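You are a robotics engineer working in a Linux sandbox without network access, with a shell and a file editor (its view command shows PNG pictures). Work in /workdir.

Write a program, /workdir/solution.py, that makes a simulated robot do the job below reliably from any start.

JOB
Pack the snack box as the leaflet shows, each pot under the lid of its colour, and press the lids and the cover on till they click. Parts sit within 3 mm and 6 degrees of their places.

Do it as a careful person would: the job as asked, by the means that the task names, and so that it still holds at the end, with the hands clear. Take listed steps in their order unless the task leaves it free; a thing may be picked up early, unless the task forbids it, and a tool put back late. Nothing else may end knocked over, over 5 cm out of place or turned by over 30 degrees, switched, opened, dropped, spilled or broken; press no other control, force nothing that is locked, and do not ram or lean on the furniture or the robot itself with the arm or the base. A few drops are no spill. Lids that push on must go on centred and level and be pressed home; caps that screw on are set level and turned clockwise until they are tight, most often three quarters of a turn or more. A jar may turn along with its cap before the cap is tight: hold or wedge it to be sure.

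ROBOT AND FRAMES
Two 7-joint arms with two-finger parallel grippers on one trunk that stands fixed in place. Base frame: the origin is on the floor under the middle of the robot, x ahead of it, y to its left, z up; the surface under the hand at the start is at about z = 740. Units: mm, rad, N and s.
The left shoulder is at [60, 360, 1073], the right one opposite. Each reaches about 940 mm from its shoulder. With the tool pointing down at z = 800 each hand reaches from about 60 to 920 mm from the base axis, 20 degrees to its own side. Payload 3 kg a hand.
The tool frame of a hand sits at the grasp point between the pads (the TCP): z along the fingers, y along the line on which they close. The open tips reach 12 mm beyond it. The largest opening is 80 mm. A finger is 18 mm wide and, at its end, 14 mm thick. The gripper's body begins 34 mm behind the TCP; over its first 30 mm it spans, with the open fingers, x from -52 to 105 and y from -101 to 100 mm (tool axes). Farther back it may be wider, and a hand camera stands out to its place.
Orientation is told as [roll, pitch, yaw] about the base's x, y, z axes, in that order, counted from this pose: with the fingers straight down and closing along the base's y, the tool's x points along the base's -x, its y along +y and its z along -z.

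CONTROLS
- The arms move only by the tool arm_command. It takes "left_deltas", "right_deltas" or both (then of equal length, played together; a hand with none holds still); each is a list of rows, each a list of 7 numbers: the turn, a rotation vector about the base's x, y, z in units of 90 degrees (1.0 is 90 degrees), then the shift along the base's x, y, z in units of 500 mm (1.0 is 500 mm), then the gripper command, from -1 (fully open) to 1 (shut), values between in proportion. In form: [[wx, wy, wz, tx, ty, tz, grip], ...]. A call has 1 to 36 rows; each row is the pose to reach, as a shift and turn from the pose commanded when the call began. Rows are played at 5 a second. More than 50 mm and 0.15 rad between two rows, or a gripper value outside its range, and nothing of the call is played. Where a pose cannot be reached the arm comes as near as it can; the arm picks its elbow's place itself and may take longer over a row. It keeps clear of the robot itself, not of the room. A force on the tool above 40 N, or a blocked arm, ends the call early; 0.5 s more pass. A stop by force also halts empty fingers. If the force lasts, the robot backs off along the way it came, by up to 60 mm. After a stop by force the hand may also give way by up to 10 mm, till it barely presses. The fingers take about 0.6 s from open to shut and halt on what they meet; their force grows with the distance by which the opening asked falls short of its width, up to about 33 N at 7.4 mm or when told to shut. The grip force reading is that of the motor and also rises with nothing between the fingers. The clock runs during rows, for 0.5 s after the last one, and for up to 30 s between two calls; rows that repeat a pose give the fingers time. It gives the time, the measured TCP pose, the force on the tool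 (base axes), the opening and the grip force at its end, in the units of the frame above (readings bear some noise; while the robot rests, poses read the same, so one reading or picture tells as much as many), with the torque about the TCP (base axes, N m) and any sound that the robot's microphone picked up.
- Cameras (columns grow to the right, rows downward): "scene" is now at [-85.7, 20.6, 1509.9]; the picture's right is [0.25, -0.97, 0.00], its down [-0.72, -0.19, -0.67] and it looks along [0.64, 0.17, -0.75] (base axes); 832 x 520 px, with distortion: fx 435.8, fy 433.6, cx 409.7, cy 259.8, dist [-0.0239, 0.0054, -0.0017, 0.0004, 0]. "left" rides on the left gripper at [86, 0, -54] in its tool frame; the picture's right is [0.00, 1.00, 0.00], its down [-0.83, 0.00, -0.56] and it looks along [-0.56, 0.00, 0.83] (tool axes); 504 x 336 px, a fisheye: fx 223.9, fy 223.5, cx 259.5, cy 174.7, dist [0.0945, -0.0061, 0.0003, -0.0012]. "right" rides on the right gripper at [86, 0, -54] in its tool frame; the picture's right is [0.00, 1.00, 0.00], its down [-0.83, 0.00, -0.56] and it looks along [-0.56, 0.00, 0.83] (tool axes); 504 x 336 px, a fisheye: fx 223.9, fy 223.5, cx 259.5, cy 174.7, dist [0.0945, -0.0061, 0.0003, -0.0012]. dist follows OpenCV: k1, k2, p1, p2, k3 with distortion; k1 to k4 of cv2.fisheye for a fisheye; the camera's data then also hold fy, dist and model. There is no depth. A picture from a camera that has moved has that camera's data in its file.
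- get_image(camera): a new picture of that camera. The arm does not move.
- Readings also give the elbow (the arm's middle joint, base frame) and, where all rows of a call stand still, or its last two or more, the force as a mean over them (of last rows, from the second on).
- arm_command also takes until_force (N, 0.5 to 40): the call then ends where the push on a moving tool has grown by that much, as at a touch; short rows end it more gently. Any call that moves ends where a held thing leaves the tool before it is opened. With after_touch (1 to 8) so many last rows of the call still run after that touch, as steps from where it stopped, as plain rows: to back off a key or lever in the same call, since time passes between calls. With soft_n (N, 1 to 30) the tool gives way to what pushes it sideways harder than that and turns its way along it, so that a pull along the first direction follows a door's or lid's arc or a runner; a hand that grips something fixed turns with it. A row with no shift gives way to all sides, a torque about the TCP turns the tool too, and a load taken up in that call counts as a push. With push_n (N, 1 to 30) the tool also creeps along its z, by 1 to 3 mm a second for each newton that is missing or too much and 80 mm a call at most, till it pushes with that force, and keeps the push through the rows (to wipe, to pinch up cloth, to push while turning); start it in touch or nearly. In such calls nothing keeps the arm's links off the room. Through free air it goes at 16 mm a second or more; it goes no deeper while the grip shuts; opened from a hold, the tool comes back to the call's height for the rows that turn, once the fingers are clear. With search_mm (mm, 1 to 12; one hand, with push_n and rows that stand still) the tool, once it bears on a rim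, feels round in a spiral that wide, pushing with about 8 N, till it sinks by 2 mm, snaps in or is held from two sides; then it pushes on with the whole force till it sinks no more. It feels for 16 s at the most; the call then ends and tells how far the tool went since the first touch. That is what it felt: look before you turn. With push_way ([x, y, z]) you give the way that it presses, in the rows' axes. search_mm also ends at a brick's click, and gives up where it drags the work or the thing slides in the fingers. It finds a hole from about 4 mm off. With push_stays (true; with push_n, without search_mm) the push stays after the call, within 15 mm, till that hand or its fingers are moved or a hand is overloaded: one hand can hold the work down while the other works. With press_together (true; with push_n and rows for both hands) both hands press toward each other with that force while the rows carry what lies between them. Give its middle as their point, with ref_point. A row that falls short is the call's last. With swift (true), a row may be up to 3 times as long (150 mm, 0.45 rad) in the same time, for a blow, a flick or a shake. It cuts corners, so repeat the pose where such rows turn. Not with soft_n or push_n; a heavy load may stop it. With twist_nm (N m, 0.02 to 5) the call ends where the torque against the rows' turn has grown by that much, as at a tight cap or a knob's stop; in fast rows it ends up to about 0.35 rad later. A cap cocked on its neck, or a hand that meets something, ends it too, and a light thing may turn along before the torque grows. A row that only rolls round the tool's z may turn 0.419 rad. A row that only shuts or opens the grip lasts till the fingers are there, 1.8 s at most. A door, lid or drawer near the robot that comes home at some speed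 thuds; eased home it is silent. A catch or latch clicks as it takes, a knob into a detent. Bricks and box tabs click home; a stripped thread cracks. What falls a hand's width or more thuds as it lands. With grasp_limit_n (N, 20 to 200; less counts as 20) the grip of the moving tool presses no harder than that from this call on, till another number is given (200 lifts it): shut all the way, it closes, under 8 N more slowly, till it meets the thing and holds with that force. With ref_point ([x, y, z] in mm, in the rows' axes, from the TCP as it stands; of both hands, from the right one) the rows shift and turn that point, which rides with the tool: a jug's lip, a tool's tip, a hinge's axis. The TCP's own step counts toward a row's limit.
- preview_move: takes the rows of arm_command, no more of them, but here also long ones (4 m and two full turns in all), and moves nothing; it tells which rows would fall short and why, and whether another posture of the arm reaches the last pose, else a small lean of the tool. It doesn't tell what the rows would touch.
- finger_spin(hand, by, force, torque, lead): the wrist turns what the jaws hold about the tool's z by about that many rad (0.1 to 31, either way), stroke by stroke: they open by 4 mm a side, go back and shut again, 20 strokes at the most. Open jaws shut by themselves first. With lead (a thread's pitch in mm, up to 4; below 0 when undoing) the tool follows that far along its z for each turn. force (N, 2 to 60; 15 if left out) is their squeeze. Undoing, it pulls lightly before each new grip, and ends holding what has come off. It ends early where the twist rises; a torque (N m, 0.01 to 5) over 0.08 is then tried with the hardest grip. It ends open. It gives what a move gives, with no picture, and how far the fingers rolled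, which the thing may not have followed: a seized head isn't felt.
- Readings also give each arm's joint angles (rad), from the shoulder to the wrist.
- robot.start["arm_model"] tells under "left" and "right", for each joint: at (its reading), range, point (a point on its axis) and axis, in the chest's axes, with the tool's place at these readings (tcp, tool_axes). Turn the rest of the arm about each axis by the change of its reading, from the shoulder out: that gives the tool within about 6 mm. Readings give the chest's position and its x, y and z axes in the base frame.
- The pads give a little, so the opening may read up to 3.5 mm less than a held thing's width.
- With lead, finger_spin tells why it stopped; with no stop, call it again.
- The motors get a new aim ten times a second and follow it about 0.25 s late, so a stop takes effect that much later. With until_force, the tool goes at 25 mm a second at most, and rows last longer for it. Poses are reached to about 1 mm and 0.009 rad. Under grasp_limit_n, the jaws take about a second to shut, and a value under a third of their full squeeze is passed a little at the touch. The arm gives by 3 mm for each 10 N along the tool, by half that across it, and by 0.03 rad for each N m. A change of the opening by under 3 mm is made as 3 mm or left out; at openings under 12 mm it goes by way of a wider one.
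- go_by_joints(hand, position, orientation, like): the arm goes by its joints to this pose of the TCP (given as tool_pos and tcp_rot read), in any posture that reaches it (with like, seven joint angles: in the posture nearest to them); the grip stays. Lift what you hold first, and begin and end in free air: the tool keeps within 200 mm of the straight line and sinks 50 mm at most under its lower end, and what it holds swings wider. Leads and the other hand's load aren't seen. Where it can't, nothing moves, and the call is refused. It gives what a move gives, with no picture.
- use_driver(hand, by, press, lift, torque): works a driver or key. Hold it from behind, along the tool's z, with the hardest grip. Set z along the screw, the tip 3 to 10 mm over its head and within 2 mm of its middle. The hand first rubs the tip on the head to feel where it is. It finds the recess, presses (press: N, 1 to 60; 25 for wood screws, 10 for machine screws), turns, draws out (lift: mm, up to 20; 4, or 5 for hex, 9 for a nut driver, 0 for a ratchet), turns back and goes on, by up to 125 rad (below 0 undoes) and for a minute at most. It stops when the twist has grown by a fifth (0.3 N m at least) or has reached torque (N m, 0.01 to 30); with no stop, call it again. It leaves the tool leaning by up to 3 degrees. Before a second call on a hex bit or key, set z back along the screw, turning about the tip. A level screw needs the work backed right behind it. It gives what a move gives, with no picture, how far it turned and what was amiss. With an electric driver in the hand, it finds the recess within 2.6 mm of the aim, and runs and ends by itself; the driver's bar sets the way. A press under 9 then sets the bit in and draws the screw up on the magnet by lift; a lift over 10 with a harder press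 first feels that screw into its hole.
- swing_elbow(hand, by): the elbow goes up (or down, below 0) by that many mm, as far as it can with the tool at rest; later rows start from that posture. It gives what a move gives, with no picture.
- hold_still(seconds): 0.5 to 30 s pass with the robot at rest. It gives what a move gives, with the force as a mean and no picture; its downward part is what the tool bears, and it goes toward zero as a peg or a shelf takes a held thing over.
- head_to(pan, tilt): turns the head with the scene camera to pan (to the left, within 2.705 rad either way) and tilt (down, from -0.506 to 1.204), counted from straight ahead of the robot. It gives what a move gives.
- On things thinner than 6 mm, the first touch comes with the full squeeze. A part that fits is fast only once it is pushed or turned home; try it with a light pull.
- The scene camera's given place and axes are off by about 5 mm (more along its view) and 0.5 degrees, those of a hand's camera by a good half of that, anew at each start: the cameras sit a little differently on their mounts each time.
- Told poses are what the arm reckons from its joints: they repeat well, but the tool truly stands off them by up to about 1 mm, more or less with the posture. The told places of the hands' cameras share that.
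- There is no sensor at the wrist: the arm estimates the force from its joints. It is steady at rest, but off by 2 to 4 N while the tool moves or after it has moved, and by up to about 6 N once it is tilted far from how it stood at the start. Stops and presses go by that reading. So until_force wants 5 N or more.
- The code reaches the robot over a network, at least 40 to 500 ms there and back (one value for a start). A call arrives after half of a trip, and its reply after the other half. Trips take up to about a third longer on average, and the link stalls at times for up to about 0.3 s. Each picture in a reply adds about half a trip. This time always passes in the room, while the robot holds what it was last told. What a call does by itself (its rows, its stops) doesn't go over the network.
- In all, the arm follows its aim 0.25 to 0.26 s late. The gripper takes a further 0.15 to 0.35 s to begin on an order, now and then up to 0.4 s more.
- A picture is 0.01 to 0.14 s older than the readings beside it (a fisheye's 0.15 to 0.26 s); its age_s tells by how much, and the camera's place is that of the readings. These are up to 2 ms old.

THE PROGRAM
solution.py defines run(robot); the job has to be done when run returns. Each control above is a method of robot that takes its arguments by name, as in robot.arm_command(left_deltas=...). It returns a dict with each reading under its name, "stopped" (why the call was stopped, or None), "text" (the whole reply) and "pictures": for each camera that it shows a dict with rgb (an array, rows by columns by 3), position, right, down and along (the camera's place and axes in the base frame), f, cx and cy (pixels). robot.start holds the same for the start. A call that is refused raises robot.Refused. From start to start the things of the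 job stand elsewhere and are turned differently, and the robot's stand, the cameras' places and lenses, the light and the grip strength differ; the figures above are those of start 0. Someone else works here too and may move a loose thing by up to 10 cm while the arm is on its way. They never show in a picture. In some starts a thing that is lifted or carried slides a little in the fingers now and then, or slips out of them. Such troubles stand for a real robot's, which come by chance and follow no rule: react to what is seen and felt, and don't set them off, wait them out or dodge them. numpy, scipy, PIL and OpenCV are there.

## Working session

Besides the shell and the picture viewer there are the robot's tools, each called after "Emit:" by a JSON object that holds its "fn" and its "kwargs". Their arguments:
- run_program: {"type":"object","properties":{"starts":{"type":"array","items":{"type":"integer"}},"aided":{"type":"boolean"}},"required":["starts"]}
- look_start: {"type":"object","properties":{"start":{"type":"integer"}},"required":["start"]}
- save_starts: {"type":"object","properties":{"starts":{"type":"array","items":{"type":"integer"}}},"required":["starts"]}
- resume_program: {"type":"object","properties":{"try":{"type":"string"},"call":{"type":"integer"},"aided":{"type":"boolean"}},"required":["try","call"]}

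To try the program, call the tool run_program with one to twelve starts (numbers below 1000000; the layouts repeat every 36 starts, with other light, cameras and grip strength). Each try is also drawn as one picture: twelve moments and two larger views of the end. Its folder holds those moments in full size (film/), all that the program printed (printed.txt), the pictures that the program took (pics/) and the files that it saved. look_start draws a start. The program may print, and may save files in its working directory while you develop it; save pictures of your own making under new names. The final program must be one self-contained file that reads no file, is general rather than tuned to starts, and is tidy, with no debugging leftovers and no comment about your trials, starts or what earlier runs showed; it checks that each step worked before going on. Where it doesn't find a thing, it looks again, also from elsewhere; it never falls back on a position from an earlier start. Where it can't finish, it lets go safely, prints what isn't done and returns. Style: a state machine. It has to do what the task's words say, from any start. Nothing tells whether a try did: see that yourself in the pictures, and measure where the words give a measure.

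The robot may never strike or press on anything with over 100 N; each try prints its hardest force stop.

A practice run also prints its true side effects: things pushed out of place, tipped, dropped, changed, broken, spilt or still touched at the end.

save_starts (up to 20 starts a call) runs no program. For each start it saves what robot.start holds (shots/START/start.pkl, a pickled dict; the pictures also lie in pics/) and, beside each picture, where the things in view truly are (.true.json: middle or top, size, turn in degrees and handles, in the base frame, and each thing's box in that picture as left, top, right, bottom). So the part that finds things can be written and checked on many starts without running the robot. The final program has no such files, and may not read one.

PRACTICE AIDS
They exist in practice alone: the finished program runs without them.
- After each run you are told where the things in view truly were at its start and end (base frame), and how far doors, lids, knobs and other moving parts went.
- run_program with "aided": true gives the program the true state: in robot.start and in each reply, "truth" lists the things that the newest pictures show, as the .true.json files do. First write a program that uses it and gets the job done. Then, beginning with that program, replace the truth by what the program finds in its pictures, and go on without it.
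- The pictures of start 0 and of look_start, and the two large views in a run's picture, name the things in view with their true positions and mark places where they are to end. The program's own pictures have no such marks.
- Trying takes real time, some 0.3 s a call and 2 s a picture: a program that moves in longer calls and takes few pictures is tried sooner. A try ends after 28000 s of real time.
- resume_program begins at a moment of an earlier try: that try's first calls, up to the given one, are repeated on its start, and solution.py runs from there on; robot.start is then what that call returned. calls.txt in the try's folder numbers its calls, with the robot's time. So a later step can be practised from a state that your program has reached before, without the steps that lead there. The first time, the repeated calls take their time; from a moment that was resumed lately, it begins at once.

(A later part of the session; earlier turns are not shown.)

```bash
cd /workdir && wc -l src/*.py && cat src/e_arm.py && cat src/h_job.py
```

```text
  170 src/a_geom.py
  169 src/b_parts.py
  174 src/c_view.py
  149 src/d_fit.py
  200 src/e_arm.py
  301 src/f_plan.py
  137 src/g_find.py
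  486 src/h_job.py
 1786 total


# ---------------------------------------------------------------- the arms

TIP = Solid(block(span(9), (0, 14), (-1, 12)))
SHANK = Solid(np.vstack([block(span(9), (0, 14), (-5, -1)), block(span(10), (8, 24), (-21, -20)),
                         block(span(10), (8, 30), (-35, -34))]))
PALM = Solid(block(span(21), span(102), (-105, -34)))
HOUSINGS = [Solid(block((-53, -20), span(18), (-79, -41))), Solid(block((20, 112), span(14), (-100, -58))),
            Solid(block((74, 112), span(14), (-81, -46))), Solid(lathe((50, -105), (50, -250)))]
FINGER_SKIN = np.vstack([skin(TIP, 4.5), skin(SHANK, 6)])
BODY_SKIN = np.vstack([skin(PALM, 17)] + [skin(solid, 12) for solid in HOUSINGS[:3]] + [skin(HOUSINGS[3], 35)])
DOWN = pose(turn=PI * Y)
STRAIGHT = [0, 0, 0, 2.3, 0, 0.85, 0]       # joint angles with the elbow over the shoulder


def finger_poses(opening):
    return [spin @ pose(opening / 2 * Y) for spin in spins(2)]


def hand_skin(opening):
    return np.vstack([BODY_SKIN] + [apply(at, FINGER_SKIN) for at in finger_poses(opening)])


def hand_solids(at, opening):
    return ([(solid, at @ finger) for finger in finger_poses(opening) for solid in (TIP, SHANK)]
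            + [(solid, at) for solid in [PALM] + HOUSINGS])


def backed(tool, distance):
    return tool @ pose(-distance * Z)


class Dropped(Exception):
    """What the hand held has left it."""


class Reach:
    """What one arm can reach. The twist is the turn of its last joint from the middle of its range."""

    def __init__(self, side):
        self.side = side
        self.sign = 1 if side == "left" else -1
        self.shoulder = np.array([60, 360 * self.sign, 1073])
        self.park = pose((400, 520 * self.sign, 1000)) @ DOWN
        self.middle = pose((480, 0, 960), -0.7 * self.sign * Z) @ DOWN
        self.home = pose((570, 360 * self.sign, 1010)) @ DOWN      # where the upper arm can stand upright

    def outward(self, place, axis):
        way = place - 207 * axis - self.shoulder
        return unit(way - dot(way, axis)[..., None] * axis)

    def neutral(self, place, axis):
        way = self.outward(place, axis)
        return unit(way + self.sign * np.cross(axis, way))

    def twist(self, at):
        x, axis = at[..., :3, 0], at[..., :3, 2]
        zero = self.neutral(at[..., :3, 3], axis)
        return np.arctan2(dot(x, np.cross(axis, zero)), -dot(x, zero))

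    def posed(self, place, axis, twist):
        x = -turned(-axis * twist) @ self.neutral(place, axis)
        return frame(place, np.cross(axis, x), axis)

    def slack(self, at):
        """How far the arm is from being stretched out; negative where the pose is out of reach."""
        place, axis = at[..., :3, 3], at[..., :3, 2]
        stretch = norm(place - 207 * axis - 88 * self.outward(place, axis) - self.shoulder)
        return np.where((np.abs(self.twist(at)) < 2.68) & (stretch > 230), 715 - stretch, -99)

    def strain(self, at):
        """The cost of a pose to this arm."""
        slack = self.slack(at)
        return np.where(slack > 0, cramp(slack, 30) + 0.2 * self.twist(at) ** 2 - slack / 200 + 2, np.inf)

    def path(self, start, goal, step):
        """Poses up to `step` apart on a straight line, turning the way that the wrist allows."""
        swing = np.cross(start[:3, 2], goal[:3, 2])
        swing = unit(swing) * np.arctan2(norm(swing), start[:3, 2] @ goal[:3, 2])
        twists = self.twist(start), self.twist(goal)
        count = int(norm(goal[:3, 3] - start[:3, 3]) / step) + 1
        while True:
            poses = [self.posed((1 - s) * start[:3, 3] + s * goal[:3, 3], turned(s * swing) @ start[:3, 2],
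                                (1 - s) * twists[0] + s * twists[1]) for s in np.linspace(0, 1, count + 1)]
            turn = max(norm(turn_of(inverse(a) @ b)) for a, b in zip(poses, poses[1:]))
            if turn < 0.13 or count > 120:
                return poses[1:]
            count = int(count * turn / 0.125) + 1

    def course(self, start, stops, step):
        poses = [start]
        for stop in stops:
            poses += self.path(poses[-1], stop, step)
        return poses[1:]


def cramp(gap, wanted):
    """The cost of having less room than wanted."""
    return 6 * np.maximum(0, 1 - gap / wanted) ** 2


class Arm(Reach):
    """One arm with its gripper and camera. Both arms share the newest readings."""

    def __init__(self, robot, side, readings):
        super().__init__(side)
        self.robot, self.readings = robot, readings
        self.aim = self.at          # the pose last commanded, as far as it is known
        self.opening = 80.0
        self.load = 0.0             # the width of what it holds
        self.clicked = False
        self.eye = inverse(self.at) @ camera_pose(robot.start["pictures"][side])
        self.mount, self.doubt, self.gains = np.eye(4), (3, 0.006), None

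    @property
    def at(self):
        at = pose(self.readings[self.side + "_tool_pos"])
        at[:3, :3] = Rotation.from_euler("xyz", self.readings[self.side + "_tcp_rot"]).as_matrix() * (-1, 1, -1)
        return at

    @property
    def width(self):
        return self.readings[self.side + "_grip_width"]

    @property
    def force(self):
        return np.array(self.readings[self.side + "_contact_force"])

    @property
    def wound(self):
        """Whether the shoulder has drifted so far that a joint may soon come to its end."""
        return abs(self.readings[self.side + "_joint angles"][2]) > 0.9

    def unwind(self):
        """At home: sets the elbow upright and the shoulder straight."""
        self.readings.update(self.robot.swing_elbow(hand=self.side, by=300))
        self.aim = self.at
        self.readings.update(self.robot.go_by_joints(hand=self.side, position=self.home[:3, 3].tolist(),
                                                     orientation=[0, 0, 0], like=STRAIGHT))
        self.aim = self.at

    def rows(self, poses):
        rows = [[*turn_of(at @ inverse(self.aim)) / (PI / 2), *(at - self.aim)[:3, 3] / 500, 1 - self.opening / 40]
                for at in poses]
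        return {self.side + "_deltas": np.array(rows).tolist()}

    def play(self, poses, **options):
        """Goes through the poses. True if nothing stopped it and it got there."""
        while poses:
            turns = np.array([norm(turn_of(at @ inverse(self.aim))) for at in poses[:36]] + [PI])
            count = (turns > 2.8).argmax()
            reply = self.robot.arm_command(**self.rows(poses[:count]), **options)
            self.readings.update(reply)
            self.clicked |= "snap" in str(reply.get("heard"))
            aim, poses = poses[count - 1], poses[count:]
            shift, turn = (self.at - aim)[:3, 3], turn_of(self.at @ inverse(aim))
            share = 1 if reply["stopped"] or norm(shift) > 1.5 or norm(turn) > 0.015 else 0.25
            self.aim = nudged(aim, share * shift, share * turn, aim[:3, 3])
            if self.load and (self.width < self.load / 2 or "left the tool" in str(reply["stopped"])):
                self.load = 0.0
                raise Dropped
            if reply["stopped"] or norm(shift) > 10 or norm(turn) > 0.1:
                return False
        return True

    def move(self, *stops, step=35, feel=None):
        """Goes by the stops and comes to rest; with `feel` it ends at a touch of so many newtons."""
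        poses = self.course(self.aim, stops, step)
        return self.play(poses + poses[-1:] * 2, **({"until_force": feel} if feel else {}))

    def reaches(self, *stops):
        """Whether the robot itself finds that the arm gets by these stops."""
        poses = self.course(self.aim, stops, 200)
        rows = self.rows(poses[::-len(poses) // 30][::-1])
        return not self.robot.preview_move(**rows).get(self.side + " hand would fall short")

    def shift(self, by, step=10, feel=None):
        return self.move(pose(by) @ self.aim, step=step, feel=feel)

    def open(self, opening):
        """Sets the fingers; 0 shuts them."""
        self.opening, self.load = float(np.clip(opening, 0, 80)), 0.0
        self.play([self.aim] * 7)

    def withdraw(self):
        """Backs off from the other hand, and parks."""
        self.move(backed(self.at, 90), self.park)

    def look(self):
        picture = self.robot.get_image(camera=self.side)["pictures"][self.side]
        tool = camera_pose(picture) @ inverse(self.eye)
        view = View(picture, self.mount, self.doubt, self.gains, hand_solids(tool, self.width - 2)[:5])
        view.tool, self.gains = tool, view.gains
        return view

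    def facing(self, target, distance, yaw):
        """The upright tool pose at which the camera has the target that far off, in the middle of its picture."""
        tool = pose(turn=yaw * Z) @ DOWN
        return pose(target - apply(tool @ self.eye, distance * Z)) @ tool


# ---------------------------------------------------------------- the job

State = Enum("State", "SURVEY NEXT FIND PLAN APPROACH GRASP DRAG FEEL STAGE HANDOVER NUDGE "
                      "CARRY INSERT PRESS CHECK INSPECT RECOVER FINISH")
POSTS = {"left": [(430, 480), (720, 480), (720, 170), (430, 170)],
         "right": [(430, -340), (720, -340), (720, -60), (430, -60)]}
RETRIES = [(0, 0), (0, 1.3), (0, -1.3), (1.5, 1.3), (-1.5, -1.3)]
RUB = [(2.5, 0), (-2.5, 0), (0, 0), (0, 2), (0, -2), (0, 0)]
MOST_TRIES = 16


class Blocked(Exception):
    """The arm met something where the way seemed free."""


class Stuck(Exception):
    """The job can't be finished."""


class Job:
    """The state machine: each state is the method of its name and returns the next state."""

    def __init__(self, robot):
        self.robot = robot
        readings = dict(robot.start)
        self.arms = [Arm(robot, side, readings) for side in POSTS]
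        self.world = World(self.arms)
        self.finder = Finder(self.world)
        self.arm = self.arms[0]     # the arm at work; the other one is parked
        self.part = self.world.parts[0]
        self.pick = None
        self.held = None            # the tool's pose in the frame of the part that it holds
        self.hint = None            # where a lost part was last
        self.inspector = None       # the arm that has looked over the full box
        self.mishaps = []           # the states that were broken off

    def run(self):
        state = State.SURVEY
        while state is not State.FINISH:
            try:
                state = getattr(self, state.name.lower())()
            except (Dropped, Blocked, self.robot.Refused):
                self.mishaps.append(state)
                state = State.RECOVER if len(self.mishaps) < 2 * MOST_TRIES else State.FINISH
            except Stuck as reason:
                print("Giving up:", reason)
                state = State.FINISH
        self.finish()

    # ---- moving and looking

    def cross(self, goal):
        arm = self.arm
        points = hand_skin(max(arm.width, arm.opening))
        if arm.load:
            points = np.vstack([points, apply(inverse(self.held), self.part.shape.skin)])
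        if not arm.move(*self.world.route(arm, arm.at, goal, points), step=22 if arm.load else 40):
            raise Blocked

    def travel(self, goal):
        """Goes over all things to the goal, by way of home if the arm has to be unwound."""
        if self.arm.wound:
            self.cross(self.arm.home)
            self.arm.unwind()
        self.cross(goal)

    def use(self, arm):
        if arm is not self.arm:
            self.travel(self.arm.park)
            self.arm = arm

    def lower(self, goal, beyond=0, step=2.5, feel=7):
        """Goes down to the goal and beyond, or till it touches. Gives how far above the goal it is then."""
        self.arm.move(raised(goal, -beyond), step=step, feel=feel)
        return (self.arm.at - goal)[2, 3]

    def ease_in(self, goal, seat):
        """Lowers the part into its seat; where it catches, rubs it lightly to and fro, so that it drops in."""
        arm = self.arm
        for rubs_left in (4, 3, 2, 1, 0):
            height = self.lower(goal, 7, step=1.6)
            goal = pose(level((arm.aim - goal)[:3, 3])) @ goal
            if height < 10 and self.part.kind is DIVIDER:
                return self.lower(goal, 14, feel=16) < 6
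            if height < 10 or self.part.kind.entry < 10:
                return True
            if rubs_left:
                arm.move(*[pose(seat[:3, :3] @ (*way, -0.7)) @ arm.aim for way in RUB], step=0.7)
        return False

    def centre(self, seat):
        """Draws a pot to the middle of its cell by the lid that has been set on it."""
        middle = self.world.box.at @ self.part.seat
        self.arm.shift(level((middle - seat)[:3, 3]) + 1.5 * Z, step=1)
        return middle

    def let_go(self, opening):
        self.arm.open(opening)
        self.arm.shift(40 * Z)

    def look_round(self, target, distance, yaws):
        """Pictures of the target from several sides, as far as the arm gets there."""
        arm, views = self.arm, []
        outward = heading(target - arm.shoulder)
        for yaw in sorted(yaws, reverse=bool(arm.twist(arm.at) > 0)):
            for back, up in itertools.product((0, 40, 80, 130, 200, 300), (0, 50)):
                at = pose(up * Z - back * bearing(outward)) @ arm.facing(target, distance, outward + yaw)
                if arm.slack(at) > 10 and self.world.gap(apply(at, hand_skin(80))) > 20:
                    self.travel(at)
                    views.append(arm.look())
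                    break
        return views

    def sweep(self, yaw=0.0):
        """Pictures of this arm's side of the table."""
        views = []
        for x, y in POSTS[self.arm.side]:
            self.travel(pose((x, y, 950), yaw * Z) @ DOWN)
            views.append(self.arm.look())
        return views

    def head_views(self):
        views = []
        for pan in (-0.3, 0.5, 0.1):
            self.robot.head_to(pan=pan, tilt=0.8)
            views.append(View(self.robot.get_image(camera="scene")["pictures"]["scene"], np.eye(4), (5, 0.009)))
        return views

    def calibrate(self):
        """Finds from pictures of the box how this arm's camera truly sits on its mount."""
        arm, box = self.arm, self.world.box
        views = (self.look_round(box.middle, 260, (-1.5, 0, 1.5))
                 + self.look_round(box.middle, 185, (-1.5, -0.5, 1.5)))
        for view in views:
            view.doubt = np.repeat((0.4, 0.002), 3)
        result = self.finder.fit(box, box.at, views, reaches=(24,) + WIDE + (2,), calibrate=True)
        if result.good:
            box.at = result.at
            arm.mount, arm.doubt = arm.mount @ result.mount, (0.4, 0.002)
            for view, camera in zip(views, result.cameras):
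                view.at = camera
        return views if result.good else []
< truncated lines 355-364 >
...def lose(self):
        """The part isn't quite where it was thought to be."""
        if self.part.clicked:
            return State.CHECK
        self.hint, self.part.at, self.part.packed = self.part.middle, None, False
        return State.FIND

    def find_box(self):
        box = self.world.box
        if not self.finder.locate_box(self.look_round(box.middle, 300, (-1.2, 0, 1.2)) + self.head_views()):
            raise Stuck("the box can't be found")

    # ---- the states

    def survey(self):
        """Finds the leaflet and the box, calibrates both hand cameras and looks over the whole table."""
        world = self.world
        views = [View(picture, np.eye(4), (5, 0.009)) for picture in self.robot.start["pictures"].values()]
        for arm in self.arms:
            arm.move(arm.park, step=45)
        for more in (list, self.head_views, self.sweep):
            views += more()
            if world.leaflet.at is None:
                world.leaflet.at = find_leaflet(views)
            if self.finder.locate_box(views) and world.leaflet.at is not None:
                break
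        if world.box.at is None:
            raise Stuck("the box can't be found")
        views = []
        for arm in self.arms[::-1]:
            self.use(arm)
            seen = self.calibrate()
            if not seen:
                self.find_box()
                seen = self.calibrate()
            views += seen + self.sweep()
        world.box.at = max((world.box.at @ spin for spin in spins(2)), key=lambda at: bay_contrast(at, views))
        if world.leaflet.at is not None:
            self.finder.refit(world.leaflet, views, (10, 10, 0.3, 0.002, 0.002, 0.05), NARROW)
        self.finder.locate_all(views)
        if any(part.at is None for part in world.parts):
            for arm in self.arms:
                self.use(arm)
                views += self.sweep(-0.9 * arm.sign)
            self.finder.locate_all(views)
        return State.NEXT

    def next(self):
        """Takes up the first part on the leaflet that isn't packed."""
        self.part = next((part for part in self.world.parts if not part.packed), None)
        self.hint = None
        if self.part is None:
            return State.FINISH
        return State.FIND if self.part.at is None else State.PLAN

    def find(self):
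        """Looks for the part round where it was, then all over the table, and for any way that it may lie."""
        part, views = self.part, []
        for yaw in (None, 0, -0.9):
            if yaw is not None:
                for arm in (self.arm, self.world.other(self.arm)):
                    self.use(arm)
                    views += self.sweep(yaw * arm.sign)
            elif self.hint is not None:
                views += self.look_round(self.hint, 270, (-1.3, 0, 1.3))
            self.finder.search(part, views, self.hint if yaw is None else None)
            if part.at is not None and part.tumbled:
                near = part.middle
                self.use(min(self.arms, key=lambda arm: norm(arm.shoulder - near) - 100 * (arm is self.arm)))
                self.finder.locate(part, self.look_round(near, 190, (-1.4, 0, 1.4)), near)
            if part.at is not None:
                return State.PLAN
        raise Stuck(f"the {part.name} can't be found")

    def plan(self):
        """Chooses the arm and the grasp."""
        part = self.part
        part.tries += 1
        self.pick = self.world.pick(part) if part.tries <= MOST_TRIES else None
        if self.pick is None:
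            raise Stuck(f"the {part.name} can't be put in its place")
        self.use(self.pick.arm)
        if part.kind is COVER and self.pick.aim is Aim.PACK and self.inspector is not self.arm:
            return State.INSPECT
        return State.APPROACH

    def approach(self):
        """Goes over the part and makes sure that it is still there."""
        arm, part = self.arm, self.part
        arm.opening = self.pick.opening
        planned = part.at @ self.pick.grasp.tool
        self.travel(raised(planned, 60))
        if not self.glance(WIDE).good:
            return self.lose()
        if norm((part.at @ self.pick.grasp.tool - planned)[:3, 3]) > 5:
            return State.PLAN
        return {Aim.DRAG: State.DRAG, Aim.FEEL: State.FEEL}.get(self.pick.aim, State.GRASP)

    def grasp(self):
        """Brings the fingers round the part, looks once more, shuts them and checks the width."""
        arm, part, grasp = self.arm, self.part, self.pick.grasp
        goal = part.at @ grasp.tool
        arm.move(raised(goal, 50))
        if self.lower(goal, step=5) > 2 and self.lower(goal) > 2 or self.glance(NARROW).absent:
            arm.shift(60 * Z)
            return self.lose()
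        goal = part.at @ grasp.tool
        arm.move(goal, step=10)
        self.held = grasp.held @ pose((inverse(goal) @ arm.at)[:3, 3] * (1, 0, 1))
        arm.open(0)
        if not grasp.width - min(5, grasp.width / 2) < arm.width < grasp.width + 3:
            self.let_go(self.pick.opening)
            return self.lose()
        arm.load = arm.width
        if part.kind is not COVER:
            self.inspector = None
        if part.clicked:
            return State.NUDGE
        part.at = None
        arm.shift(20 * Z, step=6)
        return {Aim.PACK: State.CARRY, Aim.STAGE: State.STAGE, Aim.PASS: State.HANDOVER}[self.pick.aim]

    def drag(self):
        """Draws a part that no grasp gets at nearer, or into the open, under the fingertips."""
        arm, part = self.arm, self.part
        goal = part.at @ self.pick.grasp.tool
        way = self.world.drag_way(part, arm, goal)
        arm.move(raised(goal, 15))
        if self.lower(goal, 14, step=2) < 5:
            arm.move(raised(arm.at, -1.5), pose(way - 1.5 * Z) @ arm.at, step=8)
            part.at = pose(way) @ part.at
        arm.shift(50 * Z)
        return self.lose()

    def feel(self):
        """Touches the middle of a lid that has fallen: upside down, it is hollow."""
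        arm, part = self.arm, self.part
        goal = part.at @ self.pick.grasp.tool
        arm.move(raised(goal, 15))
        hollow = self.lower(goal, 6, step=1.6) < -4.5
        arm.shift(50 * Z)
        if hollow == (part.at[2, 2] > 0):
            part.at = part.at @ pose(2 * part.shape.middle) @ OVER
        part.tumbled, part.unsure = hollow, False
        return State.PLAN

    def stage(self):
        """Sets the part down upright where it is easy to pack."""
        arm, part = self.arm, self.part
        at = self.world.staging(part, arm, self.held)
        if at is None:
            return State.HANDOVER
        self.travel(raised(at @ self.held, 25))
        self.lower(at @ self.held, 8)
        self.let_go(arm.load + 18)
        part.at, part.tumbled = at, part.kind is DIVIDER
        return self.lose()

    def handover(self):
        """The other hand takes the part in mid-air, with a grasp that is good for packing."""
        world, part, giver = self.world, self.part, self.arm
        taker = world.other(giver)
        part.tries += 1
        grasp = world.partner(part, taker, self.held, giver.load) if part.tries <= MOST_TRIES else None
        self.travel(giver.middle)
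        for at in world.meetings(giver, self.held, grasp.held)[:20] if grasp else ():
            goal = at @ grasp.held
            if giver.reaches(at @ self.held) and giver.move(at @ self.held, step=25) and taker.reaches(backed(goal, 90), goal):
                break
        else:
            raise Stuck(f"the {part.name} can't be turned upright")
        taker.opening = grasp.openings[1]
        if not taker.move(backed(goal, 90), backed(goal, 40)):
            raise Blocked
        part.at = giver.at @ inverse(self.held)
        self.finder.refit(part, [taker.look()], (3, 3, 3, 0.05, 0.05, 0.05), screens=hand_solids(giver.at, giver.width))
        goal, part.at = part.at @ grasp.held, None
        taker.move(backed(goal, 30))
        taker.move(goal, step=4, feel=8)
        taker.open(0)
        if abs(taker.width - grasp.width) > min(5, grasp.width / 2):
            raise Blocked
        giver.open(giver.load + 14)
        taker.load, self.held, self.arm = taker.width, grasp.held, taker
        giver.withdraw()
        taker.move(taker.middle, step=25)
        return State.CARRY if part.kind is DIVIDER else State.STAGE

    def nudge(self):
        """Shifts a closed pot to the middle of its cell."""
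        arm, part = self.arm, self.part
        goal = self.world.seat(part) @ pose(turn=heading((inverse(self.world.seat(part)) @ part.at)[:3, 0]) * Z) @ self.held
        arm.shift(3 * Z)
        arm.move(raised(goal, 3), step=10)
        self.lower(goal, 5)
        self.let_go(part.kind.release)
        part.at = self.world.seat(part)
        return State.CHECK

    def carry(self):
        """Takes the part over its seat."""
        part = self.part
        twin = self.world.seating(part, self.arm, self.held)[1]
        if twin is None:
            return State.STAGE
        self.held = twin @ self.held
        self.travel(raised(self.world.seat(part) @ self.held, part.kind.hover))
        return State.INSERT

    def insert(self):
        """Aims by a picture of the part over the box and lowers it; where it catches, lifts it and aims anew."""
        world, arm, part, kind = self.world, self.arm, self.part, self.part.kind
        arm.clicked = False
        gripped, doubts = self.held, (HELD, SAGGED, SWUNG)
        for offset in RETRIES:
            view = arm.look()
            self.held, sure = self.finder.in_hand(part, gripped, view, doubts)
            if SAGGED in doubts:
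                gripped, doubts = self.held, (HELD, TIPPED, SWUNG)
            if sure < (0.72 if kind is DIVIDER and part.tries < 3 else 0.25):
                break
            load = [(solid, view.tool @ inverse(self.held)) for solid in part.shape.bulk]
            if kind is not COVER and not self.finder.anchor([view], load):
                self.find_box()
                return State.CARRY
            if kind is LID:
                self.finder.refit(part.base, [view], (1, 1, 0.1, 0.01, 0.01, 0.01), NARROW, load)
            seat = world.seat(part)
            goal = seat @ pose((*offset, 0)) @ self.held
            arm.move(raised(goal, kind.entry + 8), step=10)
            if self.ease_in(goal, seat):
                if kind is LID:
                    seat = self.centre(seat)
                self.let_go(kind.release)
                part.at, part.tumbled = seat, False
                return State.PRESS if kind.clicks else State.CHECK
            arm.shift((raised(goal, kind.hover) - arm.at)[2, 3] * Z)
        self.inspector = None
        return State.STAGE

    def press(self):
        """Presses on the middle with the shut fingertips, step by step till it clicks."""
        arm, part = self.arm, self.part
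        if not arm.clicked:
            goal = pose(apply(part.at, part.shape.top) + 12 * Z - arm.at[:3, 3]) @ arm.at
            inward = unit(level(arm.shoulder - goal[:3, 3]))
            arm.open(0)
            arm.move(raised(goal, 10), step=10)
            self.lower(goal, 5, step=2)
            start, pushed = arm.force[2], np.zeros(3)
            for _ in range(12):
                depth = 2.5 if arm.force[2] - start < 30 else 6
                step = depth * (0.25 * inward - Z) + 0.5 * level((goal - arm.at)[:3, 3])
                if arm.clicked or not arm.shift(step):
                    break
                pushed += step
            arm.move(pose(-pushed) @ arm.at, pose(40 * Z - pushed) @ arm.at, step=6)
        part.clicked = arm.clicked
        return State.CHECK

    def check(self):
        """Measures the part in the box from two sides."""
        world, arm, part = self.world, self.arm, self.part
        views = []
        for turn in (0, -1.3 * np.sign(arm.twist(arm.at))):
            place = level(arm.at[:3, 3]) + (apply(part.at, part.shape.top)[2] + 60) * Z
            self.travel(arm.posed(place, -Z, arm.twist(arm.at) + turn))
            views.append(arm.look())
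        if part.kind is not COVER and not self.finder.anchor(views):
            self.find_box()
        if not self.finder.in_box(part, views):
            part.tumbled, part.clicked = True, False
            return self.lose()
        part.packed = part.clicked == part.kind.clicks and (part.kind is COVER or self.sits(part, 0.6))
        if part.kind is LID and part.clicked:
            part.base.at = raised(part.at, -37)
        return State.NEXT

    def sits(self, part, share):
        """Whether the part is within that share of its limits; after several tries, whether it is within them.
        An open pot may be farther off, since it is centred once it has its lid."""
        return self.world.misfit(part) < (1.3 if part.kind is POT else share if part.tries < 5 else 1)

    def inspect(self):
        """Before the cover hides them: measures the box and checks that no loose part has shifted."""
        world = self.world
        views = self.look_round(world.box.middle + 20 * Z, 190, (-1.4, 0, 1.4))
        if not self.finder.anchor(views):
            self.find_box()
            return State.NEXT
        for part in world.parts:
            if part.kind in (CUTLERY, LID):
                part.packed = self.finder.in_box(part, views) and self.sits(part, 0.8)
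        self.inspector = self.arm
        return State.NEXT

    def recover(self):
        """After a drop or a bump: rises, and goes on with what is in the hand or looks for it."""
        arm, part, other = self.arm, self.part, self.world.other(self.arm)
        where = arm.at[:3, 3]
        if norm((other.at - other.park)[:3, 3]) > 20:
            other.open(80)
            other.withdraw()
        arm.shift(50 * Z)
        if arm.load:
            return self.mishaps[-1] if self.mishaps[-1] in (State.STAGE, State.HANDOVER) else State.CARRY
        if self.pick is None:
            return State.SURVEY
        arm.open(80)
        if part.at is not None:
            return self.lose()
        self.hint, part.tumbled = level(where) + (TABLE + 15) * Z, True
        return State.FIND

    def finish(self):
        """Sets down what is in the hand, takes the hands clear and tells what isn't done."""
        arm = self.arm
        try:
            if arm.load:
                at = self.world.staging(self.part, arm, self.held)
                if at is not None:
                    self.travel(raised(at @ self.held, 25))
                self.lower(pose(level(arm.at[:3, 3]) + TABLE * Z - arm.at[:3, 3]) @ arm.at)
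                self.let_go(arm.load + 12)
            self.travel(arm.park)
        except (Dropped, Blocked, self.robot.Refused):
            print("The hand couldn't be parked.")
        left = [part.name for part in self.world.parts if not part.packed]
        print("Not done: " + ", ".join(left) if left else "The box is packed and closed.")


def run(robot):
    Job(robot).run()
```

```bash
cd /workdir && cat dev/wrap.py dev/hooks.py dev/sum.py; ls runs | tail -10
```

```text
# ======== dev wrapper
import pickle, time, traceback
DEV = dict(@OPTS@)
_LOG = open('log.txt', 'w'); _T = {}; _VIEWS = []; _FITS = []
_NAMES = {'teal snack box': 'box', 'green toddler spoon': 'spoon', 'orange toddler fork': 'fork', 'snack box cover': 'cover', 'small drainer': 'drainer'}
def _short(n): return _NAMES.get(n, n.replace('snack ', '').replace('pot lid', 'lid'))
def _log(*a): print(*a, file=_LOG, flush=True)
def _r(v, k=1): return '[' + ' '.join('%.*f' % (k, x) for x in v) + ']'
def _tpose(t):
    a = np.radians(t['yaw']) + (PI / 2 if _short(t['name']) in ('spoon', 'fork', 'ice pack') else 0)
    return pose(t['centre'][:2] + [t['foot_top_z'][0]], a * Z)
class _Robot:
    def __init__(s, r):
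        s.r = r; s.start = r.start; s.Refused = r.Refused; s.n = 0; s.t = 0; s.upd(r.start); s.pecks = 0
    def upd(s, L):
        for t in L.get('truth') or []: _T[_short(t['name'])] = t
        s.t = L.get('t', s.t); return L
    def __getattr__(s, k):
        def f(**kw):
            s.n += 1
            try: L = s.upd(getattr(s.r, k)(**kw))
            except s.r.Refused as e: _log('   REFUSED', k, e); raise
            if k == 'go_by_joints': _log('  UNWIND')
            if k == 'preview_move': _log('    preview', {a: b for a, b in L.items() if 'short' in a})
            if k == 'arm_command':
                h = 'left' if 'left_deltas' in kw else 'right'; rows = kw[h + '_deltas']
                extra = {a: b for a, b in L.items() if not a.startswith(('left', 'right', 'chest', 'head ', 'stopped')) and a not in ('t', 'text', 'truth', 'pictures', 'stopped') and b}
                _log('    #%d' % s.n, h[0], len(rows), 'd', _r(np.array(rows[-1][3:6]) * 500), '->', _r(L[h + '_tool_pos']), 'F', _r(L[h + '_contact_force']), 'w', L[h + '_grip_width'], 'J', _r(L[h + '_joint angles'][:3]), ('STOP ' + L['stopped'][11:17]+L['stopped'].split(':')[-1][:32]) if L['stopped'] else '', extra or '')
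            return L
        return f
def _err(thing, at):
    t = _T.get(thing.name)
    if t is None or at is None: return ''
    tp = _tpose(t); d = apply(at, thing.shape.middle) - t['centre']
    if t['tilt'] < 3: d[2] = at[2, 3] - tp[2, 3]
    y = np.degrees(heading(at[:3, 0]) - heading(tp[:3, 0])); per = 360 if thing.name in ('spoon', 'fork', 'box') else 180
    return 'err ' + _r(d) + ('' if thing.kind and thing.kind.round else ' yaw %.1f' % ((y + per / 2) % per - per / 2)) + ' tilt %.0f/%d' % (np.degrees(lean(at[:3, 2])), t['tilt'])
def _rel(part):
    if part.name not in _T or 'box' not in _T: return ''
    o = inverse(_tpose(_T['box']) @ part.seat) @ _tpose(_T[part.name])
    return 'true ' + _r(o[:3, 3]) + ' yaw %.0f tilt %d' % (0 if part.kind.round else (np.degrees(heading(o[:3, 0])) + 90) % 180 - 90, _T[part.name]['tilt'])
_fit0 = Finder.fit; _quiet = [0]
def _fit(self, thing, guess, views, doubt=FLAT, *a, **k):
    r = _fit0(self, thing, guess, views, doubt, *a, **k)
    if not _quiet[0]:
        _log('   fit', thing.name, 'v%s' % [getattr(v, 'index', -1) for v in views], 's%.2f n%d' % (r.support, r.count), 'moved', _r((r.at - guess)[:3, 3]), _err(thing, r.at), ('mount ' + _r(r.mount[:3, 3]) + _r(turn_of(r.mount), 4)) if k.get('calibrate') else '')
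    _FITS.append((thing.name, [getattr(v, 'index', -1) for v in views], guess, r.at, r.support, r.cameras, _quiet[0], {t.name: t.at for t in self.world.things}))
    return r
Finder.fit = _fit
_low0 = Job.lower
def _lower(self, *a, **k):
    h = _low0(self, *a, **k); _log('  LOW %.1f' % h); return h
Job.lower = _lower
_loc0 = Finder.locate; _sc0 = Finder.score; _SC = []
def _score(self, *a): _SC.append(_sc0(self, *a)); return _SC[-1]
def _locate(self, thing, *a, **k):
    _quiet[0] += 1; _SC.clear(); t0 = time.time(); r = _loc0(self, thing, *a, **k); _quiet[0] -= 1
    _log('   locate', thing.name, r, 'tumbled' * thing.tumbled, _r(_SC, 2), _err(thing, thing.at), '%.0fs' % (time.time() - t0)); return r
Finder.locate = _locate; Finder.score = _score
_v0 = View.__init__
def _vinit(self, picture, mount, doubt, gains=None, screens=()):
    _v0(self, picture, mount, doubt, gains, screens); self.index = len(_VIEWS)
    _VIEWS.append((picture, mount, doubt, self.gains, [at for _, at in screens], dict(_T)))
View.__init__ = _vinit
def _state(name):
    f = getattr(Job, name)
    def g(self):
        _log('%s %s %s #%d t%.0f' % (name.upper(), self.part and self.part.name, self.arm.side, self.robot.n, self.robot.t))
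        hook = globals().get('_before_' + name)
        if hook: hook(self)
        r = f(self); p = self.part
        if name == 'plan': k = self.pick; t = p.at @ k.grasp.tool; _log('  pick', k.aim.name, k.arm.side, 'c%.0f lean%.0f slack%.0f open%.0f' % (k.cost, np.degrees(lean(-t[:3, 2])), k.arm.slack(t), k.opening), _r(k.grasp.held[:3, 3]))
        if name == 'check' and p.at is not None: _log('  RESULT', p.name, p.packed, 'misfit %.2f' % self.world.misfit(p), 'seen', _r((inverse(self.world.box.at @ p.seat) @ p.at)[:3, 3]), _rel(p))
        if name == 'inspect':
            for p in self.world.parts[:-1]: _log('  INSPECT', p.name, p.packed, 'misfit %.2f' % self.world.misfit(p), _rel(p))
        return r
    setattr(Job, name, g)
for _s in State: _state(_s.name.lower())
@HOOKS@
def run(robot):
    t0 = time.time(); job = Job(_Robot(robot))
    try: job.run()
    except SystemExit: pass
    except Exception: _log(traceback.format_exc()); print(traceback.format_exc()[-600:])
    _log('real %.0f cpu %.0f' % (time.time() - t0, time.process_time()))
    pickle.dump((_VIEWS, _FITS), open('log.pkl', 'wb'))
_DROPPED = set(); _RNG = None
def _before_carry(job):
    global _RNG
    part, arm = job.part, job.arm
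    if _RNG is None: _RNG = np.random.default_rng(int(abs(job.robot.start['right_tool_pos'][0]) * 10) + DEV.get('seed', 0))
    if part.name in _DROPPED or _RNG.random() > (0.9 if part.kind in (DIVIDER, ICE, COVER) else 0.6): _DROPPED.add(part.name); return
    _DROPPED.add(part.name)
    twin = job.world.seating(part, arm, job.held)[1]
    if twin is None: return
    held = twin @ job.held; goal = raised(job.world.seat(part) @ held, part.kind.hover)
    pts = np.vstack([hand_skin(arm.width), apply(inverse(job.held), part.shape.skin)])
    poses = arm.course(arm.aim, job.world.route(arm, arm.at, goal, pts), 22)
    k = max(2, int(len(poses) * _RNG.uniform(0.1, 1.0)))
    _log('  DROP at %d/%d' % (k, len(poses)))
    poses = poses[:k + 3]; head, tail = poses[:-5], poses[-5:]
    if head: arm.play(head)
    arm.opening = min(80, arm.load + 20); arm.load = 0
    arm.play(tail + tail[-1:] * 4)
    raise Dropped
import sys,glob,re,os
for d in sorted(sum((glob.glob(f'/workdir/runs/{a}*') for a in sys.argv[1:]),[])):
    out=[];cur=None
    for l in open(d+'/log.txt'):
        w=l.split()
        if l[0]!=' ' and w and w[0].isupper() and '#' in l:
            name=''.join(x[0] for x in w[1:-3]) if len(w)>5 else w[1][:3]
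            if name!=cur: out.append('\n  '+name+':'); cur=name
            if w[0] not in('NEXT','APPROACH','PLAN','CARRY','GRASP','CHECK'): out.append(w[0][:3].lower())
        elif l.startswith('  pick'): out.append(w[1][:2]+w[2][0]+(w[4] if w[4]!='lean0' else ''))
        elif l.startswith('  DROP'): out.append('DROP')
        elif l.startswith('  UNWIND'): out.append('unw')
        elif l.startswith('  LOW'): out.append('%.0f'%float(w[1]))
        elif l.startswith('  RESULT'): out.append(('' if 'True' in l else 'BAD ')+w[w.index('misfit')+1])
        elif l.startswith('  INSPECT'):
            if 'False' in l: out.append(l.strip())
        elif l.startswith('    #'):
            if 'snap' in l: out.append('snap@'+re.search(r'F \[\S+ \S+ (\S+)\]',l).group(1))
            if 'STOP' in l and 'changed b' not in l: out.append('SLIP' if 'held thing left' in l else 'STOP'+w[0]+'('+l.split('STOP')[1][8:32].strip()+')')
            for k in ('fall short','crack'):
                if k in l: out.append(k.upper()+w[0])
        elif l.startswith('   locate') and (cur!='wd' or 'False' in l): out.append('loc'+('+' if 'True' in l else '-')+(re.search(r'tilt (\S+)',l).group(1) if 'tumbled' in l and 'tilt' in l else ''))
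        elif l.startswith(('   REF','Trace','real')) or 'Error' in l: out.append(l.strip()[:100])
    T=' '.join(out).split('\n'); keep=[t[:420] for t in T if os.environ.get('ALL') or not re.fullmatch(r'  \w+: (sur )?(PA[lr]\S* ins )?(unw )?(ST[lr]\S* -?[01] sta -?[01] fin loc\+ )?PA[lr]\S* (unw )?-?[01] (unw )?ins ((\d+ )?-?\d ){1,2}(pre \d snap\S+ )?(unw )?0\.\d+ ',t)]
    print(d.split('/')[-1],'\n'.join(keep))
022_start0
022_start12
022_start3
022_start7
023_start0
023_start12
023_start17
023_start24
023_start28
023_start9
```

```bash
cd /workdir && sed -n 148,170p src/h_job.py; grep -n "APPROACH spoon" runs/023_start17/log.txt | head -3; n=$(grep -n "APPROACH spoon" runs/023_start17/log.txt | head -1 | cut -d: -f1); sed -n "$((n-25)),$((n+22))p" runs/023_start17/log.txt | cut -c1-220
```

```text
        part, views = self.part, [self.arm.look()]
        if part.clicked and reaches is WIDE:
            self.finder.anchor(views)
        doubt = EDGE_ON if part.kind is DIVIDER and abs(part.at[2, 2]) > 0.9 else FLAT
        return self.finder.refit(part, views, doubt, reaches)

    def lose(self):
        """The part isn't quite where it was thought to be."""
        if self.part.clicked:
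            return State.CHECK
        self.hint, self.part.at, self.part.packed = self.part.middle, None, False
        return State.FIND

    def find_box(self):
        box = self.world.box
        if not self.finder.locate_box(self.look_round(box.middle, 300, (-1.2, 0, 1.2)) + self.head_views()):
            raise Stuck("the box can't be found")

    # ---- the states

    def survey(self):
        """Finds the leaflet and the box, calibrates both hand cameras and looks over the whole table."""
        world = self.world
301:APPROACH spoon left #222 t495
    #210 r 7 d [0.0 0.0 0.0] -> [458.2 -11.3 782.6] F [-0.7 -1.9 0.5] w 22.1 J [0.9 0.5 -0.2]  
    #211 r 6 d [0.0 0.0 20.0] -> [458.6 -11.6 802.7] F [-1.1 -0.4 -2.9] w 22.1 J [0.9 0.4 -0.2]  
CARRY ice pack right #211 t467
    #212 r 16 d [-18.6 108.8 29.4] -> [439.2 97.1 831.7] F [0.1 -0.7 -1.4] w 22.1 J [0.8 0.5 0.0]  
INSERT ice pack right #212 t471
   fit ice pack v[70] s0.65 n239 moved [-0.4 0.1 -0.1] err [-0.6 -0.6 0.8] yaw 0.2 tilt 0/0 
   fit ice pack v[70] s0.66 n237 moved [-0.5 0.3 -0.4] err [-0.7 -0.4 0.4] yaw 0.2 tilt 0/0 
   fit ice pack v[70] s0.68 n239 moved [-0.3 -0.2 0.0] err [-0.6 -0.7 0.8] yaw 0.2 tilt 0/0 
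   fit box v[70] s0.94 n166 moved [-0.6 0.2 -0.3] err [-0.6 -0.2 0.2] yaw -0.7 tilt 0/0 
    #214 r 4 d [0.1 0.2 -10.1] -> [439.7 97.8 821.8] F [-0.4 -1.2 -0.5] w 22.1 J [0.8 0.5 0.0]  
    #215 r 29 d [0.0 -0.1 -42.0] -> [439.7 97.1 786.8] F [0.2 -1.1 0.5] w 22.1 J [0.8 0.6 0.0] STOP row 26 the force on the tool changed b 
  LOW -0.0
    #216 r 7 d [0.0 0.0 0.0] -> [439.7 97.1 786.7] F [-0.1 -1.0 0.9] w 30.2 J [0.8 0.6 0.0]  
    #217 r 7 d [0.0 0.0 40.0] -> [439.6 97.4 826.7] F [-0.4 -1.0 -1.6] w 30.2 J [0.8 0.5 0.0]  
CHECK ice pack right #217 t484
    #218 r 5 d [-0.1 0.2 23.5] -> [439.4 97.6 850.0] F [-0.1 -0.8 -0.6] w 30.2 J [0.8 0.5 0.1]  
    #220 r 15 d [-0.2 0.1 0.1] -> [439.1 97.6 849.9] F [-1.8 -0.6 -1.0] w 30.2 J [1.1 0.5 -0.2]  
   fit box v[71, 72] s0.95 n306 moved [-0.6 0.1 0.1] err [-1.1 -0.1 0.3] yaw 0.2 tilt 0/0 
   fit ice pack v[71, 72] s0.82 n160 moved [-0.4 1.1 0.3] err [-0.4 0.4 0.6] yaw -0.0 tilt 0/0 
   fit ice pack v[71, 72] s0.82 n159 moved [-0.2 1.1 0.4] err [-0.4 0.5 0.7] yaw -0.1 tilt 1/0 
  RESULT ice pack True misfit 0.41 seen [-1.1 0.1 0.0] true [-1.0 -0.8 0.0] yaw 0 tilt 0
NEXT ice pack right #221 t490
PLAN spoon right #221 t490
    #222 r 20 d [-39.3 -617.6 149.9] -> [399.5 -519.8 999.9] F [0.0 0.1 -1.1] w 30.2 J [0.2 -0.6 -0.7]  
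  pick PACK left c3 lean0 slack178 open36 [-16.4 0.0 15.0]
APPROACH spoon left #222 t495
    #223 l 23 d [241.5 2.3 35.5] -> [406.2 290.6 1006.4] F [1.6 -0.1 -1.3] w 36.1 J [0.6 -0.2 -0.6]  
RECOVER spoon left #223 t497
    #224 l 8 d [0.0 0.0 50.0] -> [406.5 289.6 1008.4] F [0.3 -0.8 -1.1] w 36.1 J [0.6 -0.3 -0.6]  
    #225 l 7 d [0.0 0.0 0.0] -> [406.6 289.5 1008.3] F [0.4 -0.6 -1.0] w 80.0 J [0.6 -0.3 -0.6]  
FIND spoon left #225 t500
    #226 l 14 d [254.1 84.0 -94.0] -> [406.4 289.8 1010.1] F [0.2 -1.6 -0.8] w 80.0 J [0.6 -0.3 -0.6]  
RECOVER spoon left #226 t502
    #227 l 7 d [0.0 0.0 50.0] -> [406.2 289.4 1011.4] F [-0.4 -1.3 -0.5] w 80.0 J [0.6 -0.3 -0.6]  
    #228 l 7 d [0.0 0.0 0.0] -> [406.2 289.6 1011.4] F [-0.3 -0.9 -0.3] w 80.0 J [0.6 -0.3 -0.6]  
FIND spoon left #228 t505
    #229 l 10 d [-4.7 65.3 -88.0] -> [406.4 289.8 1013.5] F [-1.7 0.4 -0.2] w 80.0 J [0.6 -0.3 -0.6]  
RECOVER spoon left #229 t506
    #230 l 8 d [0.0 0.0 50.0] -> [405.9 288.9 1015.6] F [-1.7 -0.5 -0.7] w 80.0 J [0.6 -0.3 -0.6]  
    #231 l 7 d [0.0 0.0 0.0] -> [406.0 288.9 1015.5] F [-1.4 -0.4 -0.6] w 80.0 J [0.6 -0.3 -0.6]  
FIND spoon left #231 t509
    #232 l 10 d [-4.4 65.9 -92.1] -> [406.3 288.8 1017.3] F [-0.4 -0.6 -0.1] w 80.0 J [0.6 -0.3 -0.6]  
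RECOVER spoon left #232 t510
    #233 l 8 d [0.0 0.0 50.0] -> [406.0 288.7 1019.2] F [0.6 0.0 -0.2] w 80.0 J [0.6 -0.3 -0.6]  
    #234 l 7 d [0.0 0.0 0.0] -> [406.1 288.6 1019.1] F [0.9 -0.2 -0.3] w 80.0 J [0.6 -0.3 -0.6]  
FIND spoon left #234 t513
    #235 l 6 d [-4.4 65.1 -95.7] -> [405.6 293.0 1009.5] F [0.2 -1.4 1.3] w 80.0 J [0.6 -0.3 -0.5]  
RECOVER spoon left #235 t514
```

```bash
cd /workdir && grep -n "^    #[0-9]* l " runs/023_start17/log.txt | awk -F'#' '{split($2,a," "); if (a[1]>170 && a[1]<226) print}' | cut -c1-200; grep -n -E "^(22[2-4]|19[0-9]) |^ *(22[2-4])" runs/023_start17/calls.txt | cut -c1-300 | tail -5; ls runs/023_start17; grep -n "REFUSED" runs/023_start12/log.txt | head -3 | cut -c1-400
```

```text
225:    #171 l 16 d [17.0 -19.8 -0.0] -> [642.1 343.4 853.2] F [0.0 0.6 -1.8] w 80.0 J [0.3 0.4 -0.3]  
230:    #173 l 22 d [12.3 0.8 -36.3] -> [654.7 344.1 816.8] F [0.1 0.7 1.1] w 80.0 J [0.1 0.7 -0.0]  
233:    #175 l 3 d [0.4 -0.3 -9.9] -> [654.8 343.7 806.9] F [0.4 -0.3 2.7] w 80.0 J [0.1 0.7 -0.0]  
234:    #176 l 12 d [0.0 0.0 -49.9] -> [654.5 343.9 757.8] F [-0.3 0.4 0.4] w 80.0 J [0.1 0.8 -0.0]  
237:    #178 l 3 d [0.3 0.2 -0.2] -> [654.5 343.8 757.9] F [-0.4 0.5 0.3] w 80.0 J [0.1 0.8 -0.0]  
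238:    #179 l 7 d [0.0 0.0 0.0] -> [655.3 344.2 757.3] F [-1.3 -0.8 1.3] w 46.1 J [0.1 0.8 -0.0]  
239:    #180 l 6 d [0.0 0.0 20.0] -> [655.1 343.8 777.6] F [-1.6 0.7 -1.7] w 46.1 J [0.1 0.8 -0.0]  
241:    #181 l 24 d [-175.0 -343.9 182.6] -> [479.9 0.0 960.0] F [0.6 1.6 -0.4] w 46.1 J [0.4 0.2 0.3]  
243:    #183 l 24 d [-19.2 11.7 -5.4] -> [461.4 11.3 956.2] F [0.4 0.9 -2.0] w 46.1 J [-0.1 0.2 0.8]  
250:    #190 l 7 d [0.0 0.0 0.0] -> [461.6 12.0 956.4] F [0.8 -1.0 -0.1] w 60.1 J [-0.1 0.2 0.8]  
251:    #191 l 27 d [-59.8 457.6 45.4] -> [406.6 291.3 1004.5] F [-0.8 0.0 -0.2] w 60.1 J [0.7 -0.2 -0.6]  
302:    #223 l 23 d [241.5 2.3 35.5] -> [406.2 290.6 1006.4] F [1.6 -0.1 -1.3] w 36.1 J [0.6 -0.2 -0.6]  
304:    #224 l 8 d [0.0 0.0 50.0] -> [406.5 289.6 1008.4] F [0.3 -0.8 -1.1] w 36.1 J [0.6 -0.3 -0.6]  
305:    #225 l 7 d [0.0 0.0 0.0] -> [406.6 289.5 1008.3] F [0.4 -0.6 -1.0] w 80.0 J [0.6 -0.3 -0.6]  
198:198 442.8 s arm_command
199:199 443.0 s get_image
222:222 495.2 s arm_command
223:223 497.0 s arm_command
224:224 498.0 s arm_command
calls.txt
film
film.png
log.pkl
log.txt
pics
printed.txt
solution.py
256:   REFUSED go_by_joints it found no way there; nothing moved
261:   REFUSED go_by_joints it found no way there; nothing moved
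266:   REFUSED go_by_joints it found no way there; nothing moved
```

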